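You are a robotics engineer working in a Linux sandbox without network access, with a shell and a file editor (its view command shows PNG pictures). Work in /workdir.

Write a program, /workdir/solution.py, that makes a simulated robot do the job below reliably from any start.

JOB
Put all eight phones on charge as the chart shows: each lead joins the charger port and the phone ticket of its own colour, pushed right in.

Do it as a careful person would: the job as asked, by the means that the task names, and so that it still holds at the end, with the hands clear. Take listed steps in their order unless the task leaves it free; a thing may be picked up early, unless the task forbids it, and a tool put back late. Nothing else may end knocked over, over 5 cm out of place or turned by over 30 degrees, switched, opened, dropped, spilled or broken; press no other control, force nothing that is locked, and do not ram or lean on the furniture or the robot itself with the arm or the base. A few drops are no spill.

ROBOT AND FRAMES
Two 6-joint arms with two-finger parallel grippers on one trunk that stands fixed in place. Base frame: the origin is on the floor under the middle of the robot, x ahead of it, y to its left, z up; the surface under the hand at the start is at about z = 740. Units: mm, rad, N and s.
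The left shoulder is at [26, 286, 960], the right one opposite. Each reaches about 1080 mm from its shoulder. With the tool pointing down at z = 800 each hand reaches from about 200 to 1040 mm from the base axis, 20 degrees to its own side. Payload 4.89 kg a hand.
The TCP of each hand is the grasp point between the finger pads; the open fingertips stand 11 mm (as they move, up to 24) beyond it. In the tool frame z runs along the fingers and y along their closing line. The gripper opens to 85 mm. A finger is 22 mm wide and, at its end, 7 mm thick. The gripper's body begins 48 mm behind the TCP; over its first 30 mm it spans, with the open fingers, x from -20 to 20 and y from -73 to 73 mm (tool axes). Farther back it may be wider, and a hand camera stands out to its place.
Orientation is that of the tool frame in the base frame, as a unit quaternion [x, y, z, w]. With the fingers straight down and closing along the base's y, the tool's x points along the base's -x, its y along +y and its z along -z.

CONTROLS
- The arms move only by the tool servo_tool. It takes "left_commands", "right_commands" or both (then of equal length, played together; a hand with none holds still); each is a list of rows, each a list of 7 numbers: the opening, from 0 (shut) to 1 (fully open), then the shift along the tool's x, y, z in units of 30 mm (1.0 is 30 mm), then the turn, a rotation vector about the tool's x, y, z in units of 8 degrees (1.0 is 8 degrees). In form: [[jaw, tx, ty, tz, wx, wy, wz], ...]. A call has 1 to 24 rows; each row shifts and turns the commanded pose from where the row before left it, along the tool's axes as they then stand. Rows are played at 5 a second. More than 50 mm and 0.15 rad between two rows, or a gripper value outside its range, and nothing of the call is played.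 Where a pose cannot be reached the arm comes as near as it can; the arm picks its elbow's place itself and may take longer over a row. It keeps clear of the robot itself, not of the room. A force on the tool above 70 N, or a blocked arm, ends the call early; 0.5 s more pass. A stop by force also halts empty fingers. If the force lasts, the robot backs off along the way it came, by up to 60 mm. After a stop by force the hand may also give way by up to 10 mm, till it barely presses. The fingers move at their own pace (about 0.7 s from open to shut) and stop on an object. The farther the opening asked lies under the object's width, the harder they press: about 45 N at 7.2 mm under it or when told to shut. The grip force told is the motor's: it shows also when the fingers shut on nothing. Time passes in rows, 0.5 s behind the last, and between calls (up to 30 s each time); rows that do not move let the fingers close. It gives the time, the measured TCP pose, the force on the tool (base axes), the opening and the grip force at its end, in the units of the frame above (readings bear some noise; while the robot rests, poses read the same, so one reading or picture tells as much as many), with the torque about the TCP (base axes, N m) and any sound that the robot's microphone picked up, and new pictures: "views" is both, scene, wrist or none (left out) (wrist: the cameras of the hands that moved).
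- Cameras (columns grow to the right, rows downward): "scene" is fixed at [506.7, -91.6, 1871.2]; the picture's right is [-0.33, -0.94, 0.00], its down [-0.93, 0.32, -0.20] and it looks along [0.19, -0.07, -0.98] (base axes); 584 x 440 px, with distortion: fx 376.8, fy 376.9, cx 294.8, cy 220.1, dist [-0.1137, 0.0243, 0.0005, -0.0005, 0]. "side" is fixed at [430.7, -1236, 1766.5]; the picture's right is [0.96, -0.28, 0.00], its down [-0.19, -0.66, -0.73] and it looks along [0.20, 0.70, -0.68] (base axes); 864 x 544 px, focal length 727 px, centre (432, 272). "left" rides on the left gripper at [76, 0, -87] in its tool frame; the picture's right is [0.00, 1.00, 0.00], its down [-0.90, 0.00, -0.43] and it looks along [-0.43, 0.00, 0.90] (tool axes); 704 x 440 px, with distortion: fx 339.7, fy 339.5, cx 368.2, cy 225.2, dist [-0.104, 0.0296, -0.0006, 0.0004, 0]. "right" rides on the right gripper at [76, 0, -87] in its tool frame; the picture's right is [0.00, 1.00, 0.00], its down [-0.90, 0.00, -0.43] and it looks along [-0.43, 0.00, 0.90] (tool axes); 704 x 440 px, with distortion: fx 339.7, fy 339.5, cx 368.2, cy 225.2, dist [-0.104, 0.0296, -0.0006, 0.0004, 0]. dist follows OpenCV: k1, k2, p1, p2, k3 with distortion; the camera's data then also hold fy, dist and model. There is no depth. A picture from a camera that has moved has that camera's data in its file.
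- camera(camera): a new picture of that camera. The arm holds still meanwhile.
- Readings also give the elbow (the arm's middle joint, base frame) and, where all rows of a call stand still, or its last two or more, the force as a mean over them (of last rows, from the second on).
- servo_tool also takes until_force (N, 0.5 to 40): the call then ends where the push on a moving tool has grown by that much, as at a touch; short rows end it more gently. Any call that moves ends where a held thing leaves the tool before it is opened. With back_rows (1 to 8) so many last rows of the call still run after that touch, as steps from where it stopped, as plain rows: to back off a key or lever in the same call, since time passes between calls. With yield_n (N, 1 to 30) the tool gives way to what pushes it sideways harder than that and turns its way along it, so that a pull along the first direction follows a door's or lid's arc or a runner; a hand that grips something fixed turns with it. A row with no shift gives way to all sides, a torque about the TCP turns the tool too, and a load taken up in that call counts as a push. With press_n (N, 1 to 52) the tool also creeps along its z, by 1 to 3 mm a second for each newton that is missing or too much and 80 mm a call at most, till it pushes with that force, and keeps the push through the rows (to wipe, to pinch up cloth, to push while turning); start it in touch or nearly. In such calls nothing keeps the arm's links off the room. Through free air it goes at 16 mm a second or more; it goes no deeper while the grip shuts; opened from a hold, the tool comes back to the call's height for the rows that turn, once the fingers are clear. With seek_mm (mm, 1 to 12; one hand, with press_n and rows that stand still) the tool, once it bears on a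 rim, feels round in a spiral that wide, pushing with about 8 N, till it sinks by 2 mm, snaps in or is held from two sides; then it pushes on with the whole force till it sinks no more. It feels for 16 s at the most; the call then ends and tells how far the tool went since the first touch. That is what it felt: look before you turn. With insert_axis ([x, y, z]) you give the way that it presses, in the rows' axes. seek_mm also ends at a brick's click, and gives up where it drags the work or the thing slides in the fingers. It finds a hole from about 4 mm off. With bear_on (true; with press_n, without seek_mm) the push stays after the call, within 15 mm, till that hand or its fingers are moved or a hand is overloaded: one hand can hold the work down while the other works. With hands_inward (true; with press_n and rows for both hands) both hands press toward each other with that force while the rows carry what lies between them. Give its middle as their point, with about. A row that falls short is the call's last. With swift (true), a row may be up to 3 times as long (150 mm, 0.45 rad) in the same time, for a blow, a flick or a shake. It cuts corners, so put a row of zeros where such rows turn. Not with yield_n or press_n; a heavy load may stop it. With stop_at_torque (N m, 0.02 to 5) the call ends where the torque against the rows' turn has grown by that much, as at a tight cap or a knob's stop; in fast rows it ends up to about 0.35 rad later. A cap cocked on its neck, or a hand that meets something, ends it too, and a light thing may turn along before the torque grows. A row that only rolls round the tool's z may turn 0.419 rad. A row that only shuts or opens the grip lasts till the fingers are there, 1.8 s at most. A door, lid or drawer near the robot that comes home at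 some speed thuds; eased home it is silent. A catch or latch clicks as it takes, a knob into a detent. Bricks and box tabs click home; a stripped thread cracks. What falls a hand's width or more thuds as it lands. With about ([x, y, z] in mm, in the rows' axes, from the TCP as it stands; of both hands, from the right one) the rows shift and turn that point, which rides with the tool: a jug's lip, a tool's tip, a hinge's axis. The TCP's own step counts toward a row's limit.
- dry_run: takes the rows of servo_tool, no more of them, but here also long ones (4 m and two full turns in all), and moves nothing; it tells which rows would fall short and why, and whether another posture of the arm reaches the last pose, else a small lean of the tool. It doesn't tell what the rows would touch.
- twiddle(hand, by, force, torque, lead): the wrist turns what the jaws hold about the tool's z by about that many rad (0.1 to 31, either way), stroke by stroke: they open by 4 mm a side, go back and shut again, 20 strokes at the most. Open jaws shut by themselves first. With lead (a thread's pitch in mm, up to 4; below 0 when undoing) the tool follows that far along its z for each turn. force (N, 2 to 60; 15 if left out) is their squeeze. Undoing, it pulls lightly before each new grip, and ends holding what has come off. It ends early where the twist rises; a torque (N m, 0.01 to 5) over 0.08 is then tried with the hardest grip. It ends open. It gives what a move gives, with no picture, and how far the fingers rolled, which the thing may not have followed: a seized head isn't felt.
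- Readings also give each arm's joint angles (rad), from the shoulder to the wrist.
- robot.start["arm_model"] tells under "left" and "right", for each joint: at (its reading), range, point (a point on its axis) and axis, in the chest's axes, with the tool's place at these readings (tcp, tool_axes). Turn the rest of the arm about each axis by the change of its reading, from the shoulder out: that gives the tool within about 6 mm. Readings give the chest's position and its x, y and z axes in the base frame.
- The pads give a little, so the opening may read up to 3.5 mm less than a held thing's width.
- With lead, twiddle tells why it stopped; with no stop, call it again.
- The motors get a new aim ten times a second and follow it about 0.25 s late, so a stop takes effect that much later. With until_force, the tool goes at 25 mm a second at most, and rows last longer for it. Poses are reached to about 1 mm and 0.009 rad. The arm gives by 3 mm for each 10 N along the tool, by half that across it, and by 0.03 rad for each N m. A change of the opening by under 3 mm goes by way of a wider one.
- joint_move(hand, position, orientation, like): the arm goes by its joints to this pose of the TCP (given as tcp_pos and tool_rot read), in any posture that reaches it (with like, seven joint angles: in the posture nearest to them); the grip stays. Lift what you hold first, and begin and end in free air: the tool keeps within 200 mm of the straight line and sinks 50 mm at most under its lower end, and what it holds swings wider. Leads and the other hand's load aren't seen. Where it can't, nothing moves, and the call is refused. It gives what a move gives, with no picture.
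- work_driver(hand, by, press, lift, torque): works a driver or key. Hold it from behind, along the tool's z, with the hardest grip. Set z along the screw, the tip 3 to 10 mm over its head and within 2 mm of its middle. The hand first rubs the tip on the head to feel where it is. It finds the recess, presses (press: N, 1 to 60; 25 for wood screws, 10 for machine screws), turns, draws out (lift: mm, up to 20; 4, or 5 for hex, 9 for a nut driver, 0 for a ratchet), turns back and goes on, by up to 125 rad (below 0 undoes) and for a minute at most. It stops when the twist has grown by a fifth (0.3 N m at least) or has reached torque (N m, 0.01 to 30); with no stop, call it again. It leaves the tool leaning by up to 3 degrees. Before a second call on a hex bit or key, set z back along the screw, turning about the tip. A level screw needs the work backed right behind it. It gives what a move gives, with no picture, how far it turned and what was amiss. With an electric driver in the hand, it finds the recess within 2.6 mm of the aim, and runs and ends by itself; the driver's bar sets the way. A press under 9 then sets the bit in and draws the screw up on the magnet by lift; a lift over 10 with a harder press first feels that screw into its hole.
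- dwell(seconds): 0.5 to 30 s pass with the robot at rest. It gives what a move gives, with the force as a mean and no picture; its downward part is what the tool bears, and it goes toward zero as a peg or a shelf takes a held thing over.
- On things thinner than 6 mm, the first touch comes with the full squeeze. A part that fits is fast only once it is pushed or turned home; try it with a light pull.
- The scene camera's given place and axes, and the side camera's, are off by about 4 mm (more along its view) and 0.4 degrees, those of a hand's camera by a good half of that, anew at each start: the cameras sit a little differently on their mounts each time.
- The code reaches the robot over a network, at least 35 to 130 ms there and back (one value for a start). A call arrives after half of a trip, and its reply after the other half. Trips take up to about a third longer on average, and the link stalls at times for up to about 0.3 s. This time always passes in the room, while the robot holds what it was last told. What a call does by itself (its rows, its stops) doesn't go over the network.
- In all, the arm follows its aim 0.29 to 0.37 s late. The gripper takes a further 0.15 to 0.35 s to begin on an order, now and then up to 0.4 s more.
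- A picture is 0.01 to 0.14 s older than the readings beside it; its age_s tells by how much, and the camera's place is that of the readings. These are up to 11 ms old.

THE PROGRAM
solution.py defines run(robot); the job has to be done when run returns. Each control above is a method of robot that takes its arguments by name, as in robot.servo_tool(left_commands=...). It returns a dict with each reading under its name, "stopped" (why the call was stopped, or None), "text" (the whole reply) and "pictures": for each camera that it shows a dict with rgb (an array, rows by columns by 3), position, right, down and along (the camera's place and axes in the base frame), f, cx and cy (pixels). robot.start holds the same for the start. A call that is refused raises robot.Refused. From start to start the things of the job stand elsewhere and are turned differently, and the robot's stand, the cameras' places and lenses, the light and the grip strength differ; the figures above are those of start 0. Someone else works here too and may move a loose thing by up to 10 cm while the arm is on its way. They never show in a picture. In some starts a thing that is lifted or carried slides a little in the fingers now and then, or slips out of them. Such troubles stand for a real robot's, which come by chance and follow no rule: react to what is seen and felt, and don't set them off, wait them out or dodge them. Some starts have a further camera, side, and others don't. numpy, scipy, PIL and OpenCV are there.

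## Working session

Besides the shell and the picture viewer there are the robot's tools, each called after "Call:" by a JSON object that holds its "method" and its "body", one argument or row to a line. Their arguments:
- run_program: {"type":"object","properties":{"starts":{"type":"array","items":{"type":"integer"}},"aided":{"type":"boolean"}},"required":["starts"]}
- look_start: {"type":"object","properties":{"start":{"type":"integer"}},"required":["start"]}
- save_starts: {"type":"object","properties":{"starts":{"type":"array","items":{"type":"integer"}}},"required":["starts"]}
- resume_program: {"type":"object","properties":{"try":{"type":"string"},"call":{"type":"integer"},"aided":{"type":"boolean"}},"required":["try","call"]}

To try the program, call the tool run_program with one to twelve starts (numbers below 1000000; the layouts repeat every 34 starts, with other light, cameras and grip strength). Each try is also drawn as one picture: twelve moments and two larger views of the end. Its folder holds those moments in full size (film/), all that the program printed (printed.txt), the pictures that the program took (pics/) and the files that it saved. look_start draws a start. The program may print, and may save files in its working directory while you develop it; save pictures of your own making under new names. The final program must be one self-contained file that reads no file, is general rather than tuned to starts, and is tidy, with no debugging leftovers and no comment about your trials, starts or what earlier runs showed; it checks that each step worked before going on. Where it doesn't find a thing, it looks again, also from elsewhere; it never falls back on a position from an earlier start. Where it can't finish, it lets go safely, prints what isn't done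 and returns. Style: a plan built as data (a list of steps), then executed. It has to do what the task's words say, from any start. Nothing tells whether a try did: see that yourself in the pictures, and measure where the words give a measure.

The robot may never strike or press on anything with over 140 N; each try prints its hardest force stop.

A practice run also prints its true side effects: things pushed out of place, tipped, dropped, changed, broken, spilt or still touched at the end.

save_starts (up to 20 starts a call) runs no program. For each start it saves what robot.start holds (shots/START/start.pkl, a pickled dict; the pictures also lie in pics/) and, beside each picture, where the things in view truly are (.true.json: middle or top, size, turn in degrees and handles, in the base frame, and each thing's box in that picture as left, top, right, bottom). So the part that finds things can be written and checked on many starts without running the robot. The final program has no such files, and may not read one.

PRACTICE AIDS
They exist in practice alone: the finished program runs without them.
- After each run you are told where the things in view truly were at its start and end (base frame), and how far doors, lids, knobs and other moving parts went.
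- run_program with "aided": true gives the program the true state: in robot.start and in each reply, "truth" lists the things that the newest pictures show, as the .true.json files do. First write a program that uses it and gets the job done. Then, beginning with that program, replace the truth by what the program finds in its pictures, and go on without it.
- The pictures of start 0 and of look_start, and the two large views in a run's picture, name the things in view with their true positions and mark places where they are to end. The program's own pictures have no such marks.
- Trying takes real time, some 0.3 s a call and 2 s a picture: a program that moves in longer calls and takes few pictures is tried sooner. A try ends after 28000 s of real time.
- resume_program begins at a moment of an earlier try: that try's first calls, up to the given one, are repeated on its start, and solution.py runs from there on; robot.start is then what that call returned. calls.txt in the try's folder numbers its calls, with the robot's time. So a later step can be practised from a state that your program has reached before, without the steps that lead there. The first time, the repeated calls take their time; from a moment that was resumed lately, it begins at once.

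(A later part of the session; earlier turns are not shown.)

```bash
cd /workdir && ls && ls dev tmp runs | head -120 && wc -l dev/*.py && cat dev/p1_base.py
```

```text
build.sh
data
dev
pics
runs
shots
solution.py
start0
tmp
dev:
base0.py
geo.py
p1_base.py
p2_plug.py
p3_phone.py
p4_arm.py
p5_job.py
tools.py
x_debug.py
x_survey.py
x_tol.py

runs:
003_start0
004_start0
005_start1
005_start16
005_start21
005_start27
005_start28
005_start29
006_start0
007_start0
008_start0
009_start0
010_start0
010_start2
010_start7
010_start8

tmp:
a.png
b.png
c.png
cal5.pkl
calls.py
chargers.pkl
e1.py
e2.py
e3.py
e4.py
e5.py
lib_all.py
m0.png
m18.png
m27.png
m9.png
mm.py
mont.py
t1.py
t2.py
t3.py
t4.py
t5.py
t6.py
t7.py
t8.py
tab.py
top.py
tr.py
up.py
v.py
x0.npy
   40 dev/base0.py
   49 dev/geo.py
  335 dev/p1_base.py
  257 dev/p2_plug.py
   61 dev/p3_phone.py
  143 dev/p4_arm.py
  426 dev/p5_job.py
   36 dev/tools.py
   39 dev/x_debug.py
   19 dev/x_survey.py
   19 dev/x_tol.py
 1424 total
"""Puts eight phones on charge: each lead goes from the charger port to the phone of its colour.

Units are mm, degrees and N. A hand's pose is (x, y, z, heading, lean, roll): the fingers point
down, the camera rides behind them, and a held plug points along the heading.
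"""
from collections import namedtuple
from itertools import product

import cv2
import numpy as np
from scipy.optimize import least_squares
from scipy.spatial.transform import Rotation

HANDS = ("left", "right")
COLOURS = ("red", "orange", "yellow", "green", "blue", "purple", "pink", "white")  # ports, from the left
HUES = {"red": (348, 374), "orange": (14, 43), "yellow": (43, 80), "green": (90, 175),
        "blue": (195, 248), "purple": (248, 294), "pink": (294, 348)}

# The charger and the rack, from the middle of the row of ports; x is the way in.
PORT_PITCH = 45.0
PORT_HEIGHT = 30.0
FRONT_LABEL = (28.0, 22.0)
TOP_LABEL = (28.0, 25.0)
TOP_LABEL_AT = (15.45, 20.1)
CHARGER_BOX = np.array([[0.0, -187.0, -30.0], [55.0, 187.0, 20.0]])
RACK_BOX = np.array([[79.0, -316.0, 28.0], [250.0, 316.0, 52.0]])
TABLE_FRONT = -300.0
PHONE_FACE = 80.0
SOCKET_HEIGHT = {"flat": 40.3, "round": 43.3}
TICKETS = {"flat": ((93.0, 111.0), 45.0), "round": ((144.0, 152.0), 51.0)}    # x range and z, by the phone's socket
TICKET_WIDTH = 33
SOCKET_SIZE = {"usb": (13.2, 5.7), "flat": (9.6, 3.6), "round": (4.6, 4.6)}

# A plug's body (length, width, thickness, corner radius) and the length of its metal tip.
Shape = namedtuple("Shape", "length width thick corner tip")
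SHAPES = {"usb": Shape(22.0, 16.0, 8.0, 2.0, 9.0), "flat": Shape(20.0, 12.0, 6.5, 2.5, 7.0),
          "round": Shape(22.0, 9.0, 9.0, 2.5, 14.0)}
SLEEVE = (10.0, 2.9, 2.1)   # length and radii of the sleeve between body and cable
CABLE_RADIUS = 1.8

FINGER_REACH = 23.7     # fingertips beyond the TCP when nearly shut
FINGER_WIDTH = 22.0
FINGER_THICK = 7.0
FULL_OPENING = 85.0
CAMERA_AT = (-75.7, 0.0, 87.4)      # from the TCP, with x along the heading and z up
FINGER_ROW = 255        # the fingers hide nothing above this row of a hand's picture
GRIP_BACK = 14.0        # the fingers' middle behind a plug's front face
TRAVEL_HEIGHT = 135.0   # of the TCP over the table; the fingers then clear all leads and phones
LANE = -165.0           # leads are dragged along the table this far before the charger
UP = np.array([0.0, 0.0, 1.0])


class Trouble(Exception):
    """A step didn't work this time."""


class Stuck(Trouble):
    """A plug can't be taken where it lies."""


# ---------------------------------------------------------------- geometry

def attitude(heading, lean=0.0, roll=0.0):
    """Axes of a thing that points along the heading with its nose raised by lean."""
    return Rotation.from_euler("ZYX", [heading, -lean, roll], degrees=True).as_matrix()


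def tool_axes(pose):
    return attitude(*pose[3:6]) * [-1.0, 1.0, -1.0]


def angles_of(axes):
    heading, dip, roll = Rotation.from_matrix(axes).as_euler("ZYX", degrees=True)
    return np.array([heading, -dip, roll])


def wrap(angle):
    return (angle + 180.0) % 360.0 - 180.0


def unit(vectors):
    return vectors / np.maximum(np.linalg.norm(vectors, axis=-1, keepdims=True), 1e-9)


def sample(image, pixels):
    """The image's values at an array of (column, row) places; zero outside it."""
    flat = pixels.reshape(-1, pixels.shape[-2], 2).astype(np.float32)
    values = cv2.remap(image, flat[..., 0], flat[..., 1], cv2.INTER_LINEAR)
    return values.reshape(pixels.shape[:-1] + image.shape[2:])


def ramp(values, low, high):
    return np.clip((values - low) / (high - low), 0.0, 1.0)


def disc(diameter):
    return cv2.getStructuringElement(cv2.MORPH_ELLIPSE, (diameter, diameter))


# ---------------------------------------------------------------- pictures

class View:
    """A picture with the camera that took it."""

    def __init__(self, picture, mount=None):
        self.rgb = np.asarray(picture["rgb"], np.float32)
        self.size = np.array(self.rgb.shape[1::-1])
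        self.focal = np.array([picture["f"], picture.get("fy", picture["f"])])
        self.centre = np.array([picture["cx"], picture["cy"]])
        self.dist = np.array(picture.get("dist", np.zeros(5)), float)
        self.told_place = np.array(picture["position"], float)
        told = np.array([picture["right"], picture["down"], picture["along"]], float).T
        self.told_axes = Rotation.from_matrix(told).as_matrix()
        self.remount(np.zeros(6) if mount is None else mount)
        self.maps = {}
        self.grey = self.table_colour()

    def remount(self, mount):
        """Corrects the told pose by a shift (mm) and a turn (0.01 rad) in the camera's axes."""
        self.place = self.told_place + self.told_axes @ mount[:3]
        self.axes = self.told_axes @ Rotation.from_rotvec(mount[3:] / 100).as_matrix()
        return self

    def project(self, points):
        local = (np.asarray(points, float) - self.place) @ self.axes
        depth = np.maximum(local[..., 2], 1.0)
        x, y = local[..., 0] / depth, local[..., 1] / depth
        k1, k2, p1, p2, k3 = self.dist
        r = np.minimum(x * x + y * y, 4.0)
        scale = 1 + r * (k1 + r * (k2 + r * k3))
        bent = np.stack([x * scale + 2 * p1 * x * y + p2 * (r + 2 * x * x),
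                         y * scale + p1 * (r + 2 * y * y) + 2 * p2 * x * y], -1)
        return bent * self.focal + self.centre

    def inside(self, pixels, margin=3):
        return ((pixels > margin) & (pixels < self.size - 1 - margin)).all(-1)

    def table_colour(self):
        """The colour of the grey table, which fills most of the brighter part of a picture."""
        pixels = self.rgb[:int(0.62 * self.size[1]):4, ::4].reshape(-1, 3)
        top = pixels.max(1)
        plain = pixels[top - pixels.min(1) < 0.22 * top]
        if len(plain) < 100:
            plain = pixels
        level = plain.sum(1)
        return np.median(plain[level >= 0.7 * np.percentile(level, 85)], 0)

    def tones(self):
        """Hue, chroma, saturation and lightness, with the table as a neutral grey of lightness 1."""
        if "tones" not in self.maps:
            light, grey = (-np.log(1 - values / 262) for values in (cv2.GaussianBlur(self.rgb, (0, 0), 0.6), self.grey))
            even = ((1 - np.exp(-light * grey.mean() / grey)) / (1 - np.exp(-grey.mean()))).astype(np.float32)
            top, bottom = even.max(2), even.min(2)
            hue = cv2.cvtColor(even, cv2.COLOR_RGB2HSV)[..., 0]
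            self.maps["tones"] = hue, top - bottom, (top - bottom) / (top + 0.12), even.mean(2)
        return self.maps["tones"]

    def hue_match(self, colour):
        low, high = HUES[colour]
        return ramp((high - low) / 2 - np.abs(wrap(self.tones()[0] - (low + high) / 2)), -3, 3)

    def likeness(self, colour):
        """How much each pixel looks like that colour, from 0 to 1."""
        if colour not in self.maps:
            _, _, saturation, level = self.tones()
            if colour == "white":
                lifted = level / (cv2.blur(cv2.morphologyEx(level, cv2.MORPH_OPEN, disc(45)), (15, 15)) + 0.02)
                like = ramp(lifted, 1.08, 1.2) * ramp(saturation, 0.16, 0.09) * ramp(level, 0.45, 0.65)
            else:
                full = 0.18 if colour == "pink" else 0.34
                like = self.hue_match(colour) * ramp(saturation, 0.3 * full, full)
            self.maps[colour] = like.astype(np.float32)
        return self.maps[colour]

    def signal(self, colour):
        """An image that falls steeply at the outline of a thing of that colour."""
        if (colour, "signal") not in self.maps:
            _, chroma, saturation, level = self.tones()
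            if colour == "white":
                signal = 0.8 * np.sqrt(np.maximum(level - chroma, 0.0)) * ramp(saturation, 0.4, 0.15)
            else:
                gain = 1.5 if colour == "pink" else 1.0
                signal = gain * self.hue_match(colour) * np.maximum(np.sqrt(chroma * saturation) - 0.03, 0.0)
            self.maps[colour, "signal"] = signal.astype(np.float32)
        return self.maps[colour, "signal"]


def level_grid(x_range, y_range, z, step):
    """Points of a level rectangle, with x down the rows and y along the columns."""
    x, y = np.meshgrid(np.arange(*x_range, step), np.arange(*y_range, step), indexing="ij")
    return np.stack([x, y, np.full_like(x, z, dtype=float)], -1)


def image_normals(view, points, outward, along):
    """Pixels of edge points, and the edges' outward normals in the picture."""
    pixels = view.project(points)
    tangent = unit(view.project(points + 0.1 * along) - pixels)
    normals = tangent[:, ::-1] * [-1, 1]
    side = ((view.project(points + 0.1 * outward) - pixels) * normals).sum(1)
    return pixels, normals * np.sign(side)[:, None]


def peak(values, places):
    """Place and height of each row's highest value, between the samples."""
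    best = np.clip(values.argmax(1), 1, len(places) - 2)
    before, at, after = (values[np.arange(len(best)), best + shift] for shift in (-1, 0, 1))
    shift = np.clip(0.5 * (before - after) / np.minimum(before - 2 * at + after, -1e-6), -1, 1)
    return places[best] + shift * (places[1] - places[0]), at


def falling_edges(image, pixels, normals, reach):
    """How far along each normal the image falls most steeply, and by how much a pixel."""
    steps = np.arange(-reach - 1, reach + 1.01, 0.25)
    profile = sample(image, pixels[:, None] + steps[:, None] * normals[:, None])
    return peak(profile[:, :-4] - profile[:, 4:], steps[2:-2])


# ---------------------------------------------------------------- the charger

class Site:
    """The charger's frame."""

    def __init__(self, x, y, z, heading):
        self.origin = np.array([x, y, z], float)
        self.heading = float(heading)
        self.axes = attitude(heading)
        self.table = z - PORT_HEIGHT
        self.boxes = {"charger": CHARGER_BOX, "rack": RACK_BOX}     # and each plug that is in its socket

    def to_base(self, local):
        return np.asarray(local, float) @ self.axes.T + self.origin

    def to_local(self, points):
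        return (np.asarray(points, float) - self.origin) @ self.axes

    def pose(self, x, y, height, heading=0.0, lean=0.0):
        """A hand's pose at a height over the table."""
        return np.r_[self.to_base([x, y, height - PORT_HEIGHT]), self.heading + heading, lean, 0.0]

    def room_round(self, points):
        """The least distance of the points from the charger, the rack and the plugs in them."""
        local = self.to_local(points)
        return min(np.linalg.norm(np.maximum(np.maximum(low - local, local - high), 0), axis=-1).min()
                   for low, high in self.boxes.values())

    def hides(self, eye, points):
        """Which points those things cover for that eye."""
        start = self.to_local(eye)
        way = self.to_local(points) - start
        way = np.where(np.abs(way) < 1e-6, 1e-6, way)
        hidden = False
        for box in self.boxes.values():
            low, high = (box[0] - start) / way, (box[1] - start) / way
            enter, leave = np.minimum(low, high).max(-1), np.maximum(low, high).min(-1)
            hidden = hidden | (enter < leave) & (enter < 1) & (leave > 0)
        return hidden


def port_y(colour):
    return (3.5 - COLOURS.index(colour)) * PORT_PITCH


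def spot_charger(views, table):
    """The rough place of the row of coloured labels on the charger's top, or None."""
    step = 3.0
    grid = level_grid((450, 1100), (-750, 550), table + PORT_HEIGHT + TOP_LABEL_AT[1], step)
    pixels = [view.project(grid) for view in views]
    patches = {}
    for colour in HUES:
        seen = [cv2.blur(sample(view.likeness(colour), at), (7, 7)) for view, at in zip(views, pixels)]
        patches[colour] = 0.7 * np.max(seen, 0) + 0.3 * np.mean(seen, 0)
    best, site = 3.5, None
    for heading in np.arange(-20, 20.1, 1.0):
        axes = attitude(heading)
        score = 0
        for colour, patch in patches.items():
            dx, dy, _ = axes @ [TOP_LABEL_AT[0], port_y(colour), 0] / step
            score = score + cv2.warpAffine(patch, np.float32([[1, 0, -dy], [0, 1, -dx]]), patch.shape[::-1])
        cell = np.unravel_index(score.argmax(), score.shape)
        if score[cell] > best:
            best, site = score[cell], Site(*grid[cell][:2], table + PORT_HEIGHT, heading)
    return site


def rectangle_edges(width, height, corner, step):
    """Rows of (a, b, outward a, outward b) along the straight parts of a rectangle."""
    rows = []
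    for sign in (-1, 1):
        for a in np.linspace(corner - width / 2, width / 2 - corner, int((width - 2 * corner) / step) + 1):
            rows.append((a, sign * height / 2, 0, sign))
        for b in np.linspace(corner - height / 2, height / 2 - corner, int((height - 2 * corner) / step) + 1):
            rows.append((sign * width / 2, b, sign, 0))
    return np.array(rows, float)


def label_edges():
    """Points, outward normals and tangents of the edges of the charger's labels."""
    parts = []
    for size, second, (x, z) in ((FRONT_LABEL, UP, (0, 0)), (TOP_LABEL, np.eye(3)[0], TOP_LABEL_AT)):
        edges = rectangle_edges(*size, 4.0, 4.0)
        plane = np.array([[0.0, 1.0, 0.0], second])
        for colour in COLOURS:
            parts.append([edges[:, :2] @ plane + [x, port_y(colour), z], edges[:, 2:] @ plane, edges[:, :1:-1] @ plane])
    return [np.vstack(part) for part in zip(*parts)]


def fit_charger(views, site):
    """Fits the charger and the hand cameras' mounts to the labels' edges.

    views maps each hand to its pictures. Gives the site, the mounts and the share of edges that agree.
    """
    points, outward, along = label_edges()
    hands = list(views)
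    pairs = [(4 + 6 * index, view, view.rgb.sum(2)) for index, hand in enumerate(hands) for view in views[hand]]
    guess = np.r_[site.origin, site.heading, np.zeros(6 * len(hands))]
    height = site.origin[2]
    for reach in (14, 10, 6, 3, 2, 1.5):
        site = Site(*guess[:4])
        found = []
        for at, view, light in pairs:
            pixels, normals = image_normals(view.remount(guess[at:at + 6]), site.to_base(points),
                                            outward @ site.axes.T, along @ site.axes.T)
            offset, fall = falling_edges(light, pixels, normals, reach)
            good = (fall > 20) & (np.abs(offset) < reach) & view.inside(pixels, reach + 2)
            found.append((good, (pixels + offset[:, None] * normals)[good], normals[good]))

        def misfit(x):
            placed = Site(*x[:4]).to_base(points)
            gaps = [((view.remount(x[at:at + 6]).project(placed[good]) - target) * normals).sum(1)
                    for (at, view, _), (good, target, normals) in zip(pairs, found)]
            return np.concatenate(gaps + [[3.0 * (x[2] - height)], x[4:] * np.tile([.2, .2, .2, .8, .8, .8], len(hands))])

        guess = least_squares(misfit, guess, loss="cauchy", f_scale=reach / 4, max_nfev=12).x
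    agree = np.mean(np.abs(misfit(guess)) < 0.6)
    return Site(*guess[:4]), {hand: guess[4 + 6 * i:10 + 6 * i] for i, hand in enumerate(hands)}, agree
```

```bash
cd /workdir && cat dev/p2_plug.py
```

```text
# ---------------------------------------------------------------- the plugs
# A plug's pose is (x, y, z, heading, lean, roll) of the middle of its body's front face.

def ring(x, width, thick, corner):
    """Points round a rounded rectangle across a plug's axis."""
    turn = np.radians((np.arange(4)[:, None] * 90 + np.arange(0, 91, 30)).ravel())
    quarter = np.repeat([[1, 1], [-1, 1], [-1, -1], [1, -1]], 4, 0)
    points = quarter * [width / 2 - corner, thick / 2 - corner] + corner * np.c_[np.cos(turn), np.sin(turn)]
    return np.c_[np.full(len(points), x), points]


def solids(kind):
    """Corner points of a plug's body and of its sleeve."""
    shape = SHAPES[kind]
    length, wide, narrow = SLEEVE
    body = [ring(x, shape.width, shape.thick, shape.corner) for x in (-0.2, 0.2 - shape.length)]
    sleeve = [ring(-shape.length - back, 2 * radius, 2 * radius, radius) for back, radius in ((0, wide), (length, narrow))]
    return np.vstack(body), np.vstack(sleeve)


def placed(pose, points):
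    return np.asarray(points, float) @ attitude(*pose[3:6]).T + pose[:3]


def outline(view, kind, pose, spacing=1.2):
    """Points (in the plug's axes) on the plug's outline in a picture, and its normals there."""
    hulls = []
    for corners in solids(kind):
        pixels = view.project(placed(pose, corners)).astype(np.float32)
        order = cv2.convexHull(pixels, returnPoints=False).ravel()
        hulls.append((corners[order], pixels[order]))
    points, normals = [], []
    for index, (corners, pixels) in enumerate(hulls):
        ahead = np.roll(np.arange(len(corners)), -1)
        run = np.r_[0, np.cumsum(np.linalg.norm(pixels[ahead] - pixels, axis=1))]
        apart = spacing * view.focal[0] / np.linalg.norm(pose[:3] - view.place)
        at = np.arange(0, run[-1], max(apart, run[-1] / 200))
        edge = np.searchsorted(run, at, "right") - 1
        part = ((at - run[edge]) / np.maximum(np.diff(run)[edge], 1e-6))[:, None]
        on = corners[edge] * (1 - part) + corners[ahead][edge] * part
        seen = pixels[edge] * (1 - part) + pixels[ahead][edge] * part
        normal = unit(pixels[ahead] - pixels)[edge][:, ::-1] * [1, -1]
        normal *= np.sign(((seen - pixels.mean(0)) * normal).sum(1))[:, None]
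        free = np.array([cv2.pointPolygonTest(hulls[1 - index][1], (float(u), float(v)), True) < -0.6 * apart
                         for u, v in seen], bool)
        free &= on[:, 0] > 0.3 - SHAPES[kind].length - SLEEVE[0]
        points.append(on[free])
        normals.append(normal[free])
    return np.vstack(points), np.vstack(normals)


def edge_strength(fall):
    return np.clip((fall - 0.008) / 0.03, 0.0, 1.0)


def fit_plug(views, colour, kind, start, spread, reaches=(4.0, 2.5, 1.5), table=None, around=None):
    """Fits a plug's pose to its outline in the pictures; gives the pose and the share of the outline that agrees.

    spread tells how far the pose may be from around (or from start), along the plug's own axes.
    """
    pose = np.array(start, float)
    around = pose.copy() if around is None else np.array(around, float)
    axes, body = attitude(*around[3:]), solids(kind)[0]
    for reach in reaches:
        found, count = [], 0
        for view in views:
            points, normals = outline(view, kind, pose)
            pixels = view.project(placed(pose, points))
            offset, fall = falling_edges(view.signal(colour), pixels, normals, reach)
            weight = edge_strength(fall) * (np.abs(offset) < reach) * view.inside(pixels)
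            found.append((view, points, pixels + offset[:, None] * normals, normals, weight))
            count += view.inside(pixels).sum()

        def gaps(x):
            return [((view.project(placed(x, points)) - target) * normals).sum(1) for view, points, target, normals, _ in found]

        def misfit(x):
            scale = max(0.5, reach / 3)
            soft = [0.8 * weight * np.sign(gap) * scale * np.sqrt(np.log1p((gap / scale) ** 2))
                    for gap, (*_, weight) in zip(gaps(x), found)]
            prior = np.r_[(x[:3] - around[:3]) @ axes, x[3:] - around[3:]] / spread
            resting = []
            if table is not None:
                lift = placed(x, body)[:, 2].min() - table
                resting = [4 * lift if lift < 0 else np.sqrt(2 * np.log1p((lift / 0.4) ** 2))]
            return np.concatenate(soft + [prior, resting])

        pose = least_squares(misfit, pose, x_scale=[1, 1, 1, 3, 3, 6], diff_step=None, max_nfev=12).x
    agree = sum((weight * (np.abs(gap) < 1.0)).sum() for gap, (*_, weight) in zip(gaps(pose), found))
    return pose, agree / max(count, 20)


def silhouette_kernel(kind, heading, slope, size):
    """A lying plug as it shows on a map of 1 mm cells, and the length of its outline."""
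    shape, fine = SHAPES[kind], 4
    kernel = np.zeros((size * fine, size * fine), np.uint8)
    back = -shape.length - SLEEVE[0]
    cable = np.vstack([ring(x, 2 * CABLE_RADIUS, 2 * CABLE_RADIUS, CABLE_RADIUS) for x in (back, back - 4)])
    for corners in (*solids(kind), cable):
        points = (corners + [shape.length / 2, 0, 0]) @ attitude(heading).T
        cells = (points[:, :2] + points[:, 2:] * slope + size / 2) * fine - 0.5
        cv2.fillConvexPoly(kernel, cv2.convexHull(np.round(cells[:, ::-1]).astype(np.int32)), 255)
    length = cv2.arcLength(cv2.findContours(kernel, cv2.RETR_EXTERNAL, cv2.CHAIN_APPROX_TC89_L1)[0][0], True) / fine
    return cv2.resize(kernel.astype(np.float32) / 255, (size, size), interpolation=cv2.INTER_AREA), length


def best_lie(view, colour, kind, spot):
    """The pose of a lying plug near the spot whose outline best follows the picture's edges, and its score."""
    size, slack = 61, 11
    half = size // 2 + slack
    grid = level_grid((spot[0] - half, spot[0] + half + 0.5), (spot[1] - half, spot[1] + half + 0.5), spot[2], 1.0)
    signal = cv2.GaussianBlur(sample(view.signal(colour), view.project(grid)), (0, 0), 0.7)
    down, across = np.gradient(signal)
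    steep = np.hypot(down, across) + 1e-6
    edge = edge_strength(steep * 0.7) / steep
    outflow = -(np.gradient(down * edge, axis=0) + np.gradient(across * edge, axis=1)).astype(np.float32)
    slope = (spot[:2] - view.place[:2]) / (view.place[2] - spot[2])
    best = (-1.0, None)
    for heading in range(-180, 180, 9):
        kernel, length = silhouette_kernel(kind, heading, slope, size)
        _, score, _, (column, row) = cv2.minMaxLoc(cv2.matchTemplate(outflow, kernel, cv2.TM_CCORR) / length)
        if score > best[0]:
            middle = spot + [row - slack, column - slack, 0]
            best = (score, np.r_[middle + attitude(heading)[:, 0] * SHAPES[kind].length / 2, heading, 0.0, 0.0])
    return best[1], best[0]


def body_colours(view, kind, pose):
    """The mean likeness of the plug's body to each colour."""
    shape = SHAPES[kind]
    x, y = np.meshgrid(np.linspace(1 - shape.length, -1, 12), np.linspace(0.7 - shape.width / 2, shape.width / 2 - 0.7, 9))
    pixels = view.project(placed(pose, np.stack([x, y, np.zeros_like(x)], -1)))
    return {colour: float(sample(view.likeness(colour), pixels).mean()) for colour in COLOURS}


def shows_colour(view, colour, kind, pose):
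    shares = body_colours(view, kind, pose)
    if colour == "white":
        return shares.pop("white") > 0.4 and sum(shares.values()) < 0.22 and shares["pink"] < 0.1
    return shares[colour] > (0.2 if colour == "pink" else 0.6)


Sighting = namedtuple("Sighting", "pose score")


def middle_of(pose, kind):
    return placed(pose, [-SHAPES[kind].length / 2, 0, 0])


def open_table(view, site, grid):
    """Which points just over the table a picture shows well."""
    local = site.to_local(grid)
    shown = view.inside(view.project(grid), 6) & (local[..., 0] > TABLE_FRONT - 30) & (local[..., 0] < 220)
    shown &= np.linalg.norm(grid - view.place, axis=-1) < min(560, 1.7 * (view.place[2] - site.table))
    return shown & ~site.hides(view.place, grid)


def spot_plugs(view, site, colour, kind, near=None):
    """The plugs of that colour and kind that seem to lie on the table in a picture, the best first."""
    centre, radius = (view.place, 400) if near is None else (near, 45)
    grid = level_grid(centre[0] + np.array([-radius, radius]), centre[1] + np.array([-radius, radius]), site.table + 4, 2.0)
    pixels = view.project(grid)
    bulk = cv2.GaussianBlur(sample(view.likeness(colour), pixels) * open_table(view, site, grid), (0, 0), 2.0)
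    if colour == "white":
        level = sample(view.tones()[3], pixels)
        bulk *= level / (cv2.blur(level, (25, 25)) + 0.2)
    lies = []
    for _ in range(12 if colour == "white" else 6):
        _, height, _, (column, row) = cv2.minMaxLoc(bulk)
        if height < 0.35:
            break
        cv2.circle(bulk, (column, row), 8, 0.0, -1)
        lies.append(Sighting(*best_lie(view, colour, kind, grid[row, column])))
    found = []
    for pose, score in sorted(lies, key=lambda lie: -lie.score)[:4]:
        if score > 0.35 and all(np.linalg.norm(pose[:2] - other.pose[:2]) > 10 for other in found):
            pose[2] = site.table + SHAPES[kind].thick / 2
            pose, agree = fit_plug([view], colour, kind, pose, (4, 4, 0.5, 8, 3, 5), (2.5, 1.5))
            if shows_colour(view, colour, kind, pose):
                found.append(Sighting(pose, (score + agree) / 2))
    return sorted(found, key=lambda sighting: -sighting.score)


def raised_to_match(view, other, colour, kind, pose):
    """The pose, slid along the line of sight of one picture to where it fits the other best."""
    sight = view.place - middle_of(pose, kind)
    shifts = np.arange(0, 90, 1.0)[:, None] * sight / sight[2]
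    points, normals = outline(other, kind, pose)
    pixels = other.project(placed(pose, points) + shifts[:, None])
    fall = sample(other.signal(colour), pixels - 2 * normals) - sample(other.signal(colour), pixels + 2 * normals)
    score = np.clip(fall / 0.15, -0.5, 1.0).mean(1) - 0.001 * shifts[:, 2]
    return pose + np.r_[shifts[score.argmax()], 0, 0, 0]


def measure_plug(views, site, colour, kind, near):
    """The pose in space of the plug near a spot, from two close pictures. It lies flat unless they show otherwise."""
    best = Sighting(None, 0.0)
    for view, other in (views, views[::-1]):
        for sighting in spot_plugs(view, site, colour, kind, near)[:2]:
            flat = np.r_[sighting.pose[:2], site.table + SHAPES[kind].thick / 2, sighting.pose[3], 0, 0]
            fits = [Sighting(*fit_plug(views, colour, kind, flat, (5, 5, 0.02, 10, 0.05, 0.05)))]
            if fits[0].score < 0.85:
                start = raised_to_match(view, other, colour, kind, sighting.pose)
                pose, agree = fit_plug(views, colour, kind, start, (5, 5, 6, 10, 12, 20), (5.0, 3.5, 2.5, 1.5), site.table)
                fits.append(Sighting(pose, agree - 0.12))
            for fit in fits:
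                if fit.score > best.score and any(shows_colour(each, colour, kind, fit.pose) for each in views):
                    best = fit
            if best.score > 0.7:
                return best
    return best


# ---------------------------------------------------------------- the cables

def leads_through(views, points, colours=COLOURS, spared=None):
    """How surely a lead of those colours runs through each point: it has to show there in every picture.

    spared is the kind and pose of a plug that doesn't count.
    """
    seen = []
    for view in views:
        pixels, counts = view.project(points), np.ones(view.size[::-1], np.float32)
        for corners in solids(spared[0]) if spared else ():
            hull = cv2.convexHull(np.round(view.project(placed(spared[1], corners))).astype(np.int32))
            cv2.polylines(cv2.fillConvexPoly(counts, hull, 0.0), [hull], True, 0.0, 5)
        seen.append([sample(view.likeness(colour) * counts, pixels) for colour in colours])
    return np.min(seen, 0).max(0)


def crowding(views, grid, spared=None):
    """How much lies at each point of a level grid, with the leads that hang over it counting less."""
    heights, weights = (0, 10, 19, 28, 37, 46, 55), (1.0, 0.4, 0.3, 0.3, 0.2, 0.2, 0.2)
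    return sum(weight * leads_through(views, grid + height * UP, spared=spared) for height, weight in zip(heights, weights))


def cable_stretches(views, site, colour, near):
    """Poses on fairly straight and level stretches of a lead round a spot, heading toward that spot."""
    found = []
    for height in np.arange(2.0, 75.0, 3.0):
        grid = level_grid(near[0] + np.array([-170, 130]), near[1] + np.array([-170, 170]), site.table + height, 1.5)
        points = grid[leads_through(views, grid, [colour]) > 0.5]
        found.append(points[~np.any([site.hides(view.place, points) for view in views], 0)])
    points = np.vstack(found)
    stretches = []
    for point in points[np.unique(np.round(points / 7), axis=0, return_index=True)[1]]:
        around = points[np.linalg.norm(points - point, axis=1) < 13]
        if len(around) < 20:
            continue
        middle = around.mean(0)
        spread, axes = np.linalg.eigh(np.cov(around.T * [[1], [1], [0.5]]))
        along = axes[:, 2] * np.sign(axes[:2, 2] @ (near - middle)[:2] + 1e-9)
        if spread[2] > 30 and spread[1] < 6 and abs(along[2]) < 0.3:
            stretches.append(np.r_[middle, np.degrees(np.arctan2(along[1], along[0])), 0, 0])
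    return stretches
```

```bash
cd /workdir && cat dev/p3_phone.py dev/p4_arm.py
```

```text
# ---------------------------------------------------------------- the phones

Socket = namedtuple("Socket", "place kind")     # place is the middle of its mouth, in the site's frame


def rim_contrast(views, site, kind, places):
    """How much a bright rim stands out round a dark hole at each of the places."""
    if kind == "round":
        turn = np.arange(12) * np.pi / 6
        edges = np.c_[np.cos(turn), np.sin(turn), np.cos(turn), np.sin(turn)] * [*np.divide(SOCKET_SIZE[kind], 2), 1, 1]
    else:
        edges = rectangle_edges(*SOCKET_SIZE[kind], 0.8, 1.0)
    rim, hole = (np.insert(edges[:, :2] + out * edges[:, 2:], 0, 0.0, 1) for out in (0.4, -0.6))
    total = 0
    for view in views:
        light = np.sqrt(view.rgb.mean(2))
        bright, dark = (sample(light, view.project(site.to_base(places[:, None] + part))) for part in (rim, hole))
        total = total + np.clip(bright - dark, -3, 3).mean(1)
    return total / len(views)


def fit_socket(views, site, socket, reach):
    """The socket as the pictures show it within reach of where it was thought to be, and how clearly."""
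    mouth = site.to_base(socket.place)
    views = [view for view in views if view.inside(view.project(mouth), 15)
             and np.linalg.norm(mouth - view.place) < 330 and (mouth - view.place) @ site.axes[:, 0] > 60]
    if not views:
        return socket, 0.0
    place = socket.place
    for span, step in ((np.array(reach, float), 0.5), (np.minimum(reach, 0.4), 0.2)):
        steps = [np.arange(-side, side + 0.01, step) for side in span]
        places = place + np.stack(np.meshgrid(*steps), -1).reshape(-1, 3)
        contrast = rim_contrast(views, site, socket.kind, places)
        place = places[contrast.argmax()]
    return Socket(place, socket.kind), contrast.max()


def find_phones(views, site):
    """Each colour's phone, found by its ticket, with the socket before that ticket."""
    y_range = (-420.0, 420.0)
    ys = np.arange(*y_range, 1.0)
    ticket = np.r_[np.full(6, -0.5 / 12), np.full(TICKET_WIDTH, 1 / TICKET_WIDTH), np.full(6, -0.5 / 12)]
    sockets = {}
    for colour in COLOURS:
        free = np.all([np.abs(ys - socket.place[1]) > 50 for socket in sockets.values()], 0)
        options = []
        for kind, (x_range, z) in TICKETS.items():
            strip = site.to_base(level_grid(x_range, y_range, z, 1.0))
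            shown = np.max([np.convolve(sample(view.likeness(colour), view.project(strip)).mean(0), ticket, "same")
                            for view in views], 0) * free
            rough = Socket(np.array([PHONE_FACE, ys[shown.argmax()], SOCKET_HEIGHT[kind]]), kind)
            if shown.max() > 0.4:
                socket, contrast = fit_socket(views, site, rough, (3, 6, 0))
                options.append((shown.max() * contrast, socket))
        log('phone', colour, [(round(float(q), 2), s.kind, s.place.round(1).tolist()) for q, s in options])  #D
        quality, sockets[colour] = max(options, key=lambda option: option[0], default=(0, None))
        if quality < 0.4:
            raise Trouble(f"the {colour} phone wasn't found")
    return sockets


# ---------------------------------------------------------------- the arms

Hold = namedtuple("Hold", "offset lean")    # a plug's front face from the TCP, and the hand's lean against it


def hand_for(plug, hold):
    """The hand's pose that brings a held plug to that pose."""
    angles = np.array([plug[3], plug[4] + hold.lean, 0.0])
    return np.r_[plug[:3] - attitude(*angles) @ hold.offset, angles]


def plug_in_hand(hand, hold):
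    return np.r_[placed(hand, hold.offset), hand[3], hand[4] - hold.lean, hand[5]]


def hold_at(lean, depth=3.0, back=GRIP_BACK):
    """The hold with the fingertips that deep beyond the plug's axis."""
    return Hold(attitude(0, -lean) @ [back, 0, 0] - (FINGER_REACH - depth) * UP, lean)


def raised(pose, height):
    return np.asarray(pose, float) + np.r_[height * UP, 0, 0, 0]


def gripper_hull(opening):
    """Points on the outside of the gripper and its camera, in the hand's axes."""
    gap = opening / 2
    heights, half_widths, half_lengths = zip((0, gap + 7, 11), (30, gap + 9, 11), (37, gap + 15, 13), (45, gap + 28, 19),
                                             (52, gap + 32, 20), (92, 66, 20), (110, 66, 38))
    points = [[x * np.interp(z, heights, half_lengths), y * np.interp(z, heights, half_widths), z - FINGER_REACH]
              for z in range(0, 111, 5) for x in (-1, 0, 1) for y in (-1, -0.5, 0, 0.5, 1)]
    return np.array(points + [[x, y, 70.0] for x in (-95, -60) for y in (-25, 0, 25)])


class Arm:
    """One arm, moved through lists of poses."""

    def __init__(self, robot, hand, sounds):
        self.robot, self.hand, self.sounds = robot, hand, sounds
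        self.reading = robot.start
        self.opening = FULL_OPENING
        self.mount = np.zeros(6)
        self.side = 1.0 if hand == "left" else -1.0
        model = robot.start["arm_model"][hand]
        joints = np.array(model["point"], float)
        self.shoulder = joints[0] + robot.start["chest position"]
        self.span = np.linalg.norm(joints[3] - joints[0]) + np.linalg.norm(joints[4] - joints[3])
        self.offset = np.linalg.norm(joints[5] - joints[4])
        along = np.array(model["tool_axes"][2], float)
        self.tool_length = (model["tcp"] - joints[5]) @ along
        self.wrist = np.linalg.norm(np.cross(joints[6] - joints[5], along))
        self.roll_limit = np.degrees(model["range"][6][1])
        self.rest = np.r_[self.shoulder + [400, self.side * 200, 70], 0, 0, 0]

    def read(self, name):
        return np.array(self.reading[f"{self.hand}_{name}"], float)

    @property
    def pose(self):
        angles = angles_of(Rotation.from_quat(self.read("tool_rot")).as_matrix() * [-1.0, 1.0, -1.0])
        joints = self.read("joint angles")
        wound = self.side * np.degrees(joints[6] - joints[0])
        angles[0] = wound + wrap(angles[0] - wound)
        return np.r_[self.read("tcp_pos"), angles]

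    def stretch(self, pose):
        """How many mm the arm has to spare at that pose, and the bearing of its plane."""
        along = tool_axes(pose)[:, 2]
        wrist = pose[:3] - self.tool_length * along - self.shoulder
        bearing = np.arctan2(wrist[1], wrist[0]) + self.side * np.arcsin(min(1, self.offset / np.hypot(*wrist[:2])))
        normal = np.array([-np.sin(bearing), np.cos(bearing), 0.0])
        link = wrist - self.wrist * unit(np.cross(along, normal))
        return self.span - np.linalg.norm(link - normal * (link @ normal)), np.degrees(bearing)

    def reaches(self, pose):
        return self.stretch(pose)[0] > 12

    def nearest(self, pose):
        """The pose, drawn toward the shoulder and turned as far as is needed to reach it."""
        pose = np.array(pose, float)
        while not self.reaches(pose):
            pose[:2] += 2 * unit(self.shoulder[:2] - pose[:2])
        bearing = self.stretch(pose)[1]
        pose[3] = bearing + np.clip(pose[3] - bearing, 9 - self.roll_limit, self.roll_limit - 9)
        return pose

    def unwound(self, pose):
        """The same pose, with its heading counted the way that the wrist turns to it."""
        bearing = self.stretch(pose)[1]
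        return np.r_[pose[:3], bearing + wrap(pose[3] - bearing), pose[4:]]

    def note(self, reply):
        if reply.get("heard"):
            self.sounds.append(str(reply["heard"]))
        return reply

    def play(self, rows, **options):
        """Plays rows of shifts and turns with the present opening; tells whether they ran to the end."""
        rows = [[float(self.opening / FULL_OPENING)] + [float(value) for value in row] for row in rows]
        for first in range(0, len(rows), 24):
            self.reading = self.note(self.robot.servo_tool(**{f"{self.hand}_commands": rows[first:first + 24]}, **options))
            if self.reading["stopped"]:
                return False
        return True

    def move(self, *poses, step=45.0, turn=8.2, rest=1, **options):
        """Goes through the poses in straight lines; tells whether nothing stopped it."""
        rows, last = [], self.pose
        for pose in poses:
            way = self.nearest(pose) - last
            count = int(np.ceil(max(np.linalg.norm(way[:3]) / step, np.linalg.norm(way[3:]) / turn, 1e-6)))
            for _ in range(count):
                axes, last = tool_axes(last), last + way / count
                twist = Rotation.from_matrix(axes.T @ tool_axes(last)).as_rotvec(degrees=True)
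                rows.append(np.r_[axes.T @ way[:3] / count / 30, twist / 8])
        return self.play(rows + [np.zeros(6)] * rest, **options)

    def go(self, *poses, **options):
        """Like move, but it has to arrive."""
        if not self.move(*poses, **options):
            raise Trouble(f"the {self.hand} hand was {self.reading['stopped'][:120]}")
        if np.linalg.norm(self.pose[:3] - self.nearest(poses[-1])[:3]) > 12:
            raise Trouble(f"the {self.hand} hand didn't arrive")

    def travel(self, pose, level):
        """Goes to a pose, keeping above that level on the way."""
        start = self.pose
        way = [raised(start, level - start[2])] if start[2] < level - 5 else []
        way += [raised(pose, level - pose[2])] if pose[2] < level - 5 else []
        self.go(*way, pose)

    def grip(self, opening):
        """Opens or shuts the fingers; gives the opening that they reach."""
        self.opening = opening
        self.play([np.zeros(6)])
        return float(self.read("grip_width"))

    def look(self):
        """A picture, placed by the hand's own pose."""
        picture = self.note(self.robot.camera(camera=self.hand))["pictures"][self.hand]
        return View(dict(picture, position=placed(self.pose, CAMERA_AT)), self.mount)
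```

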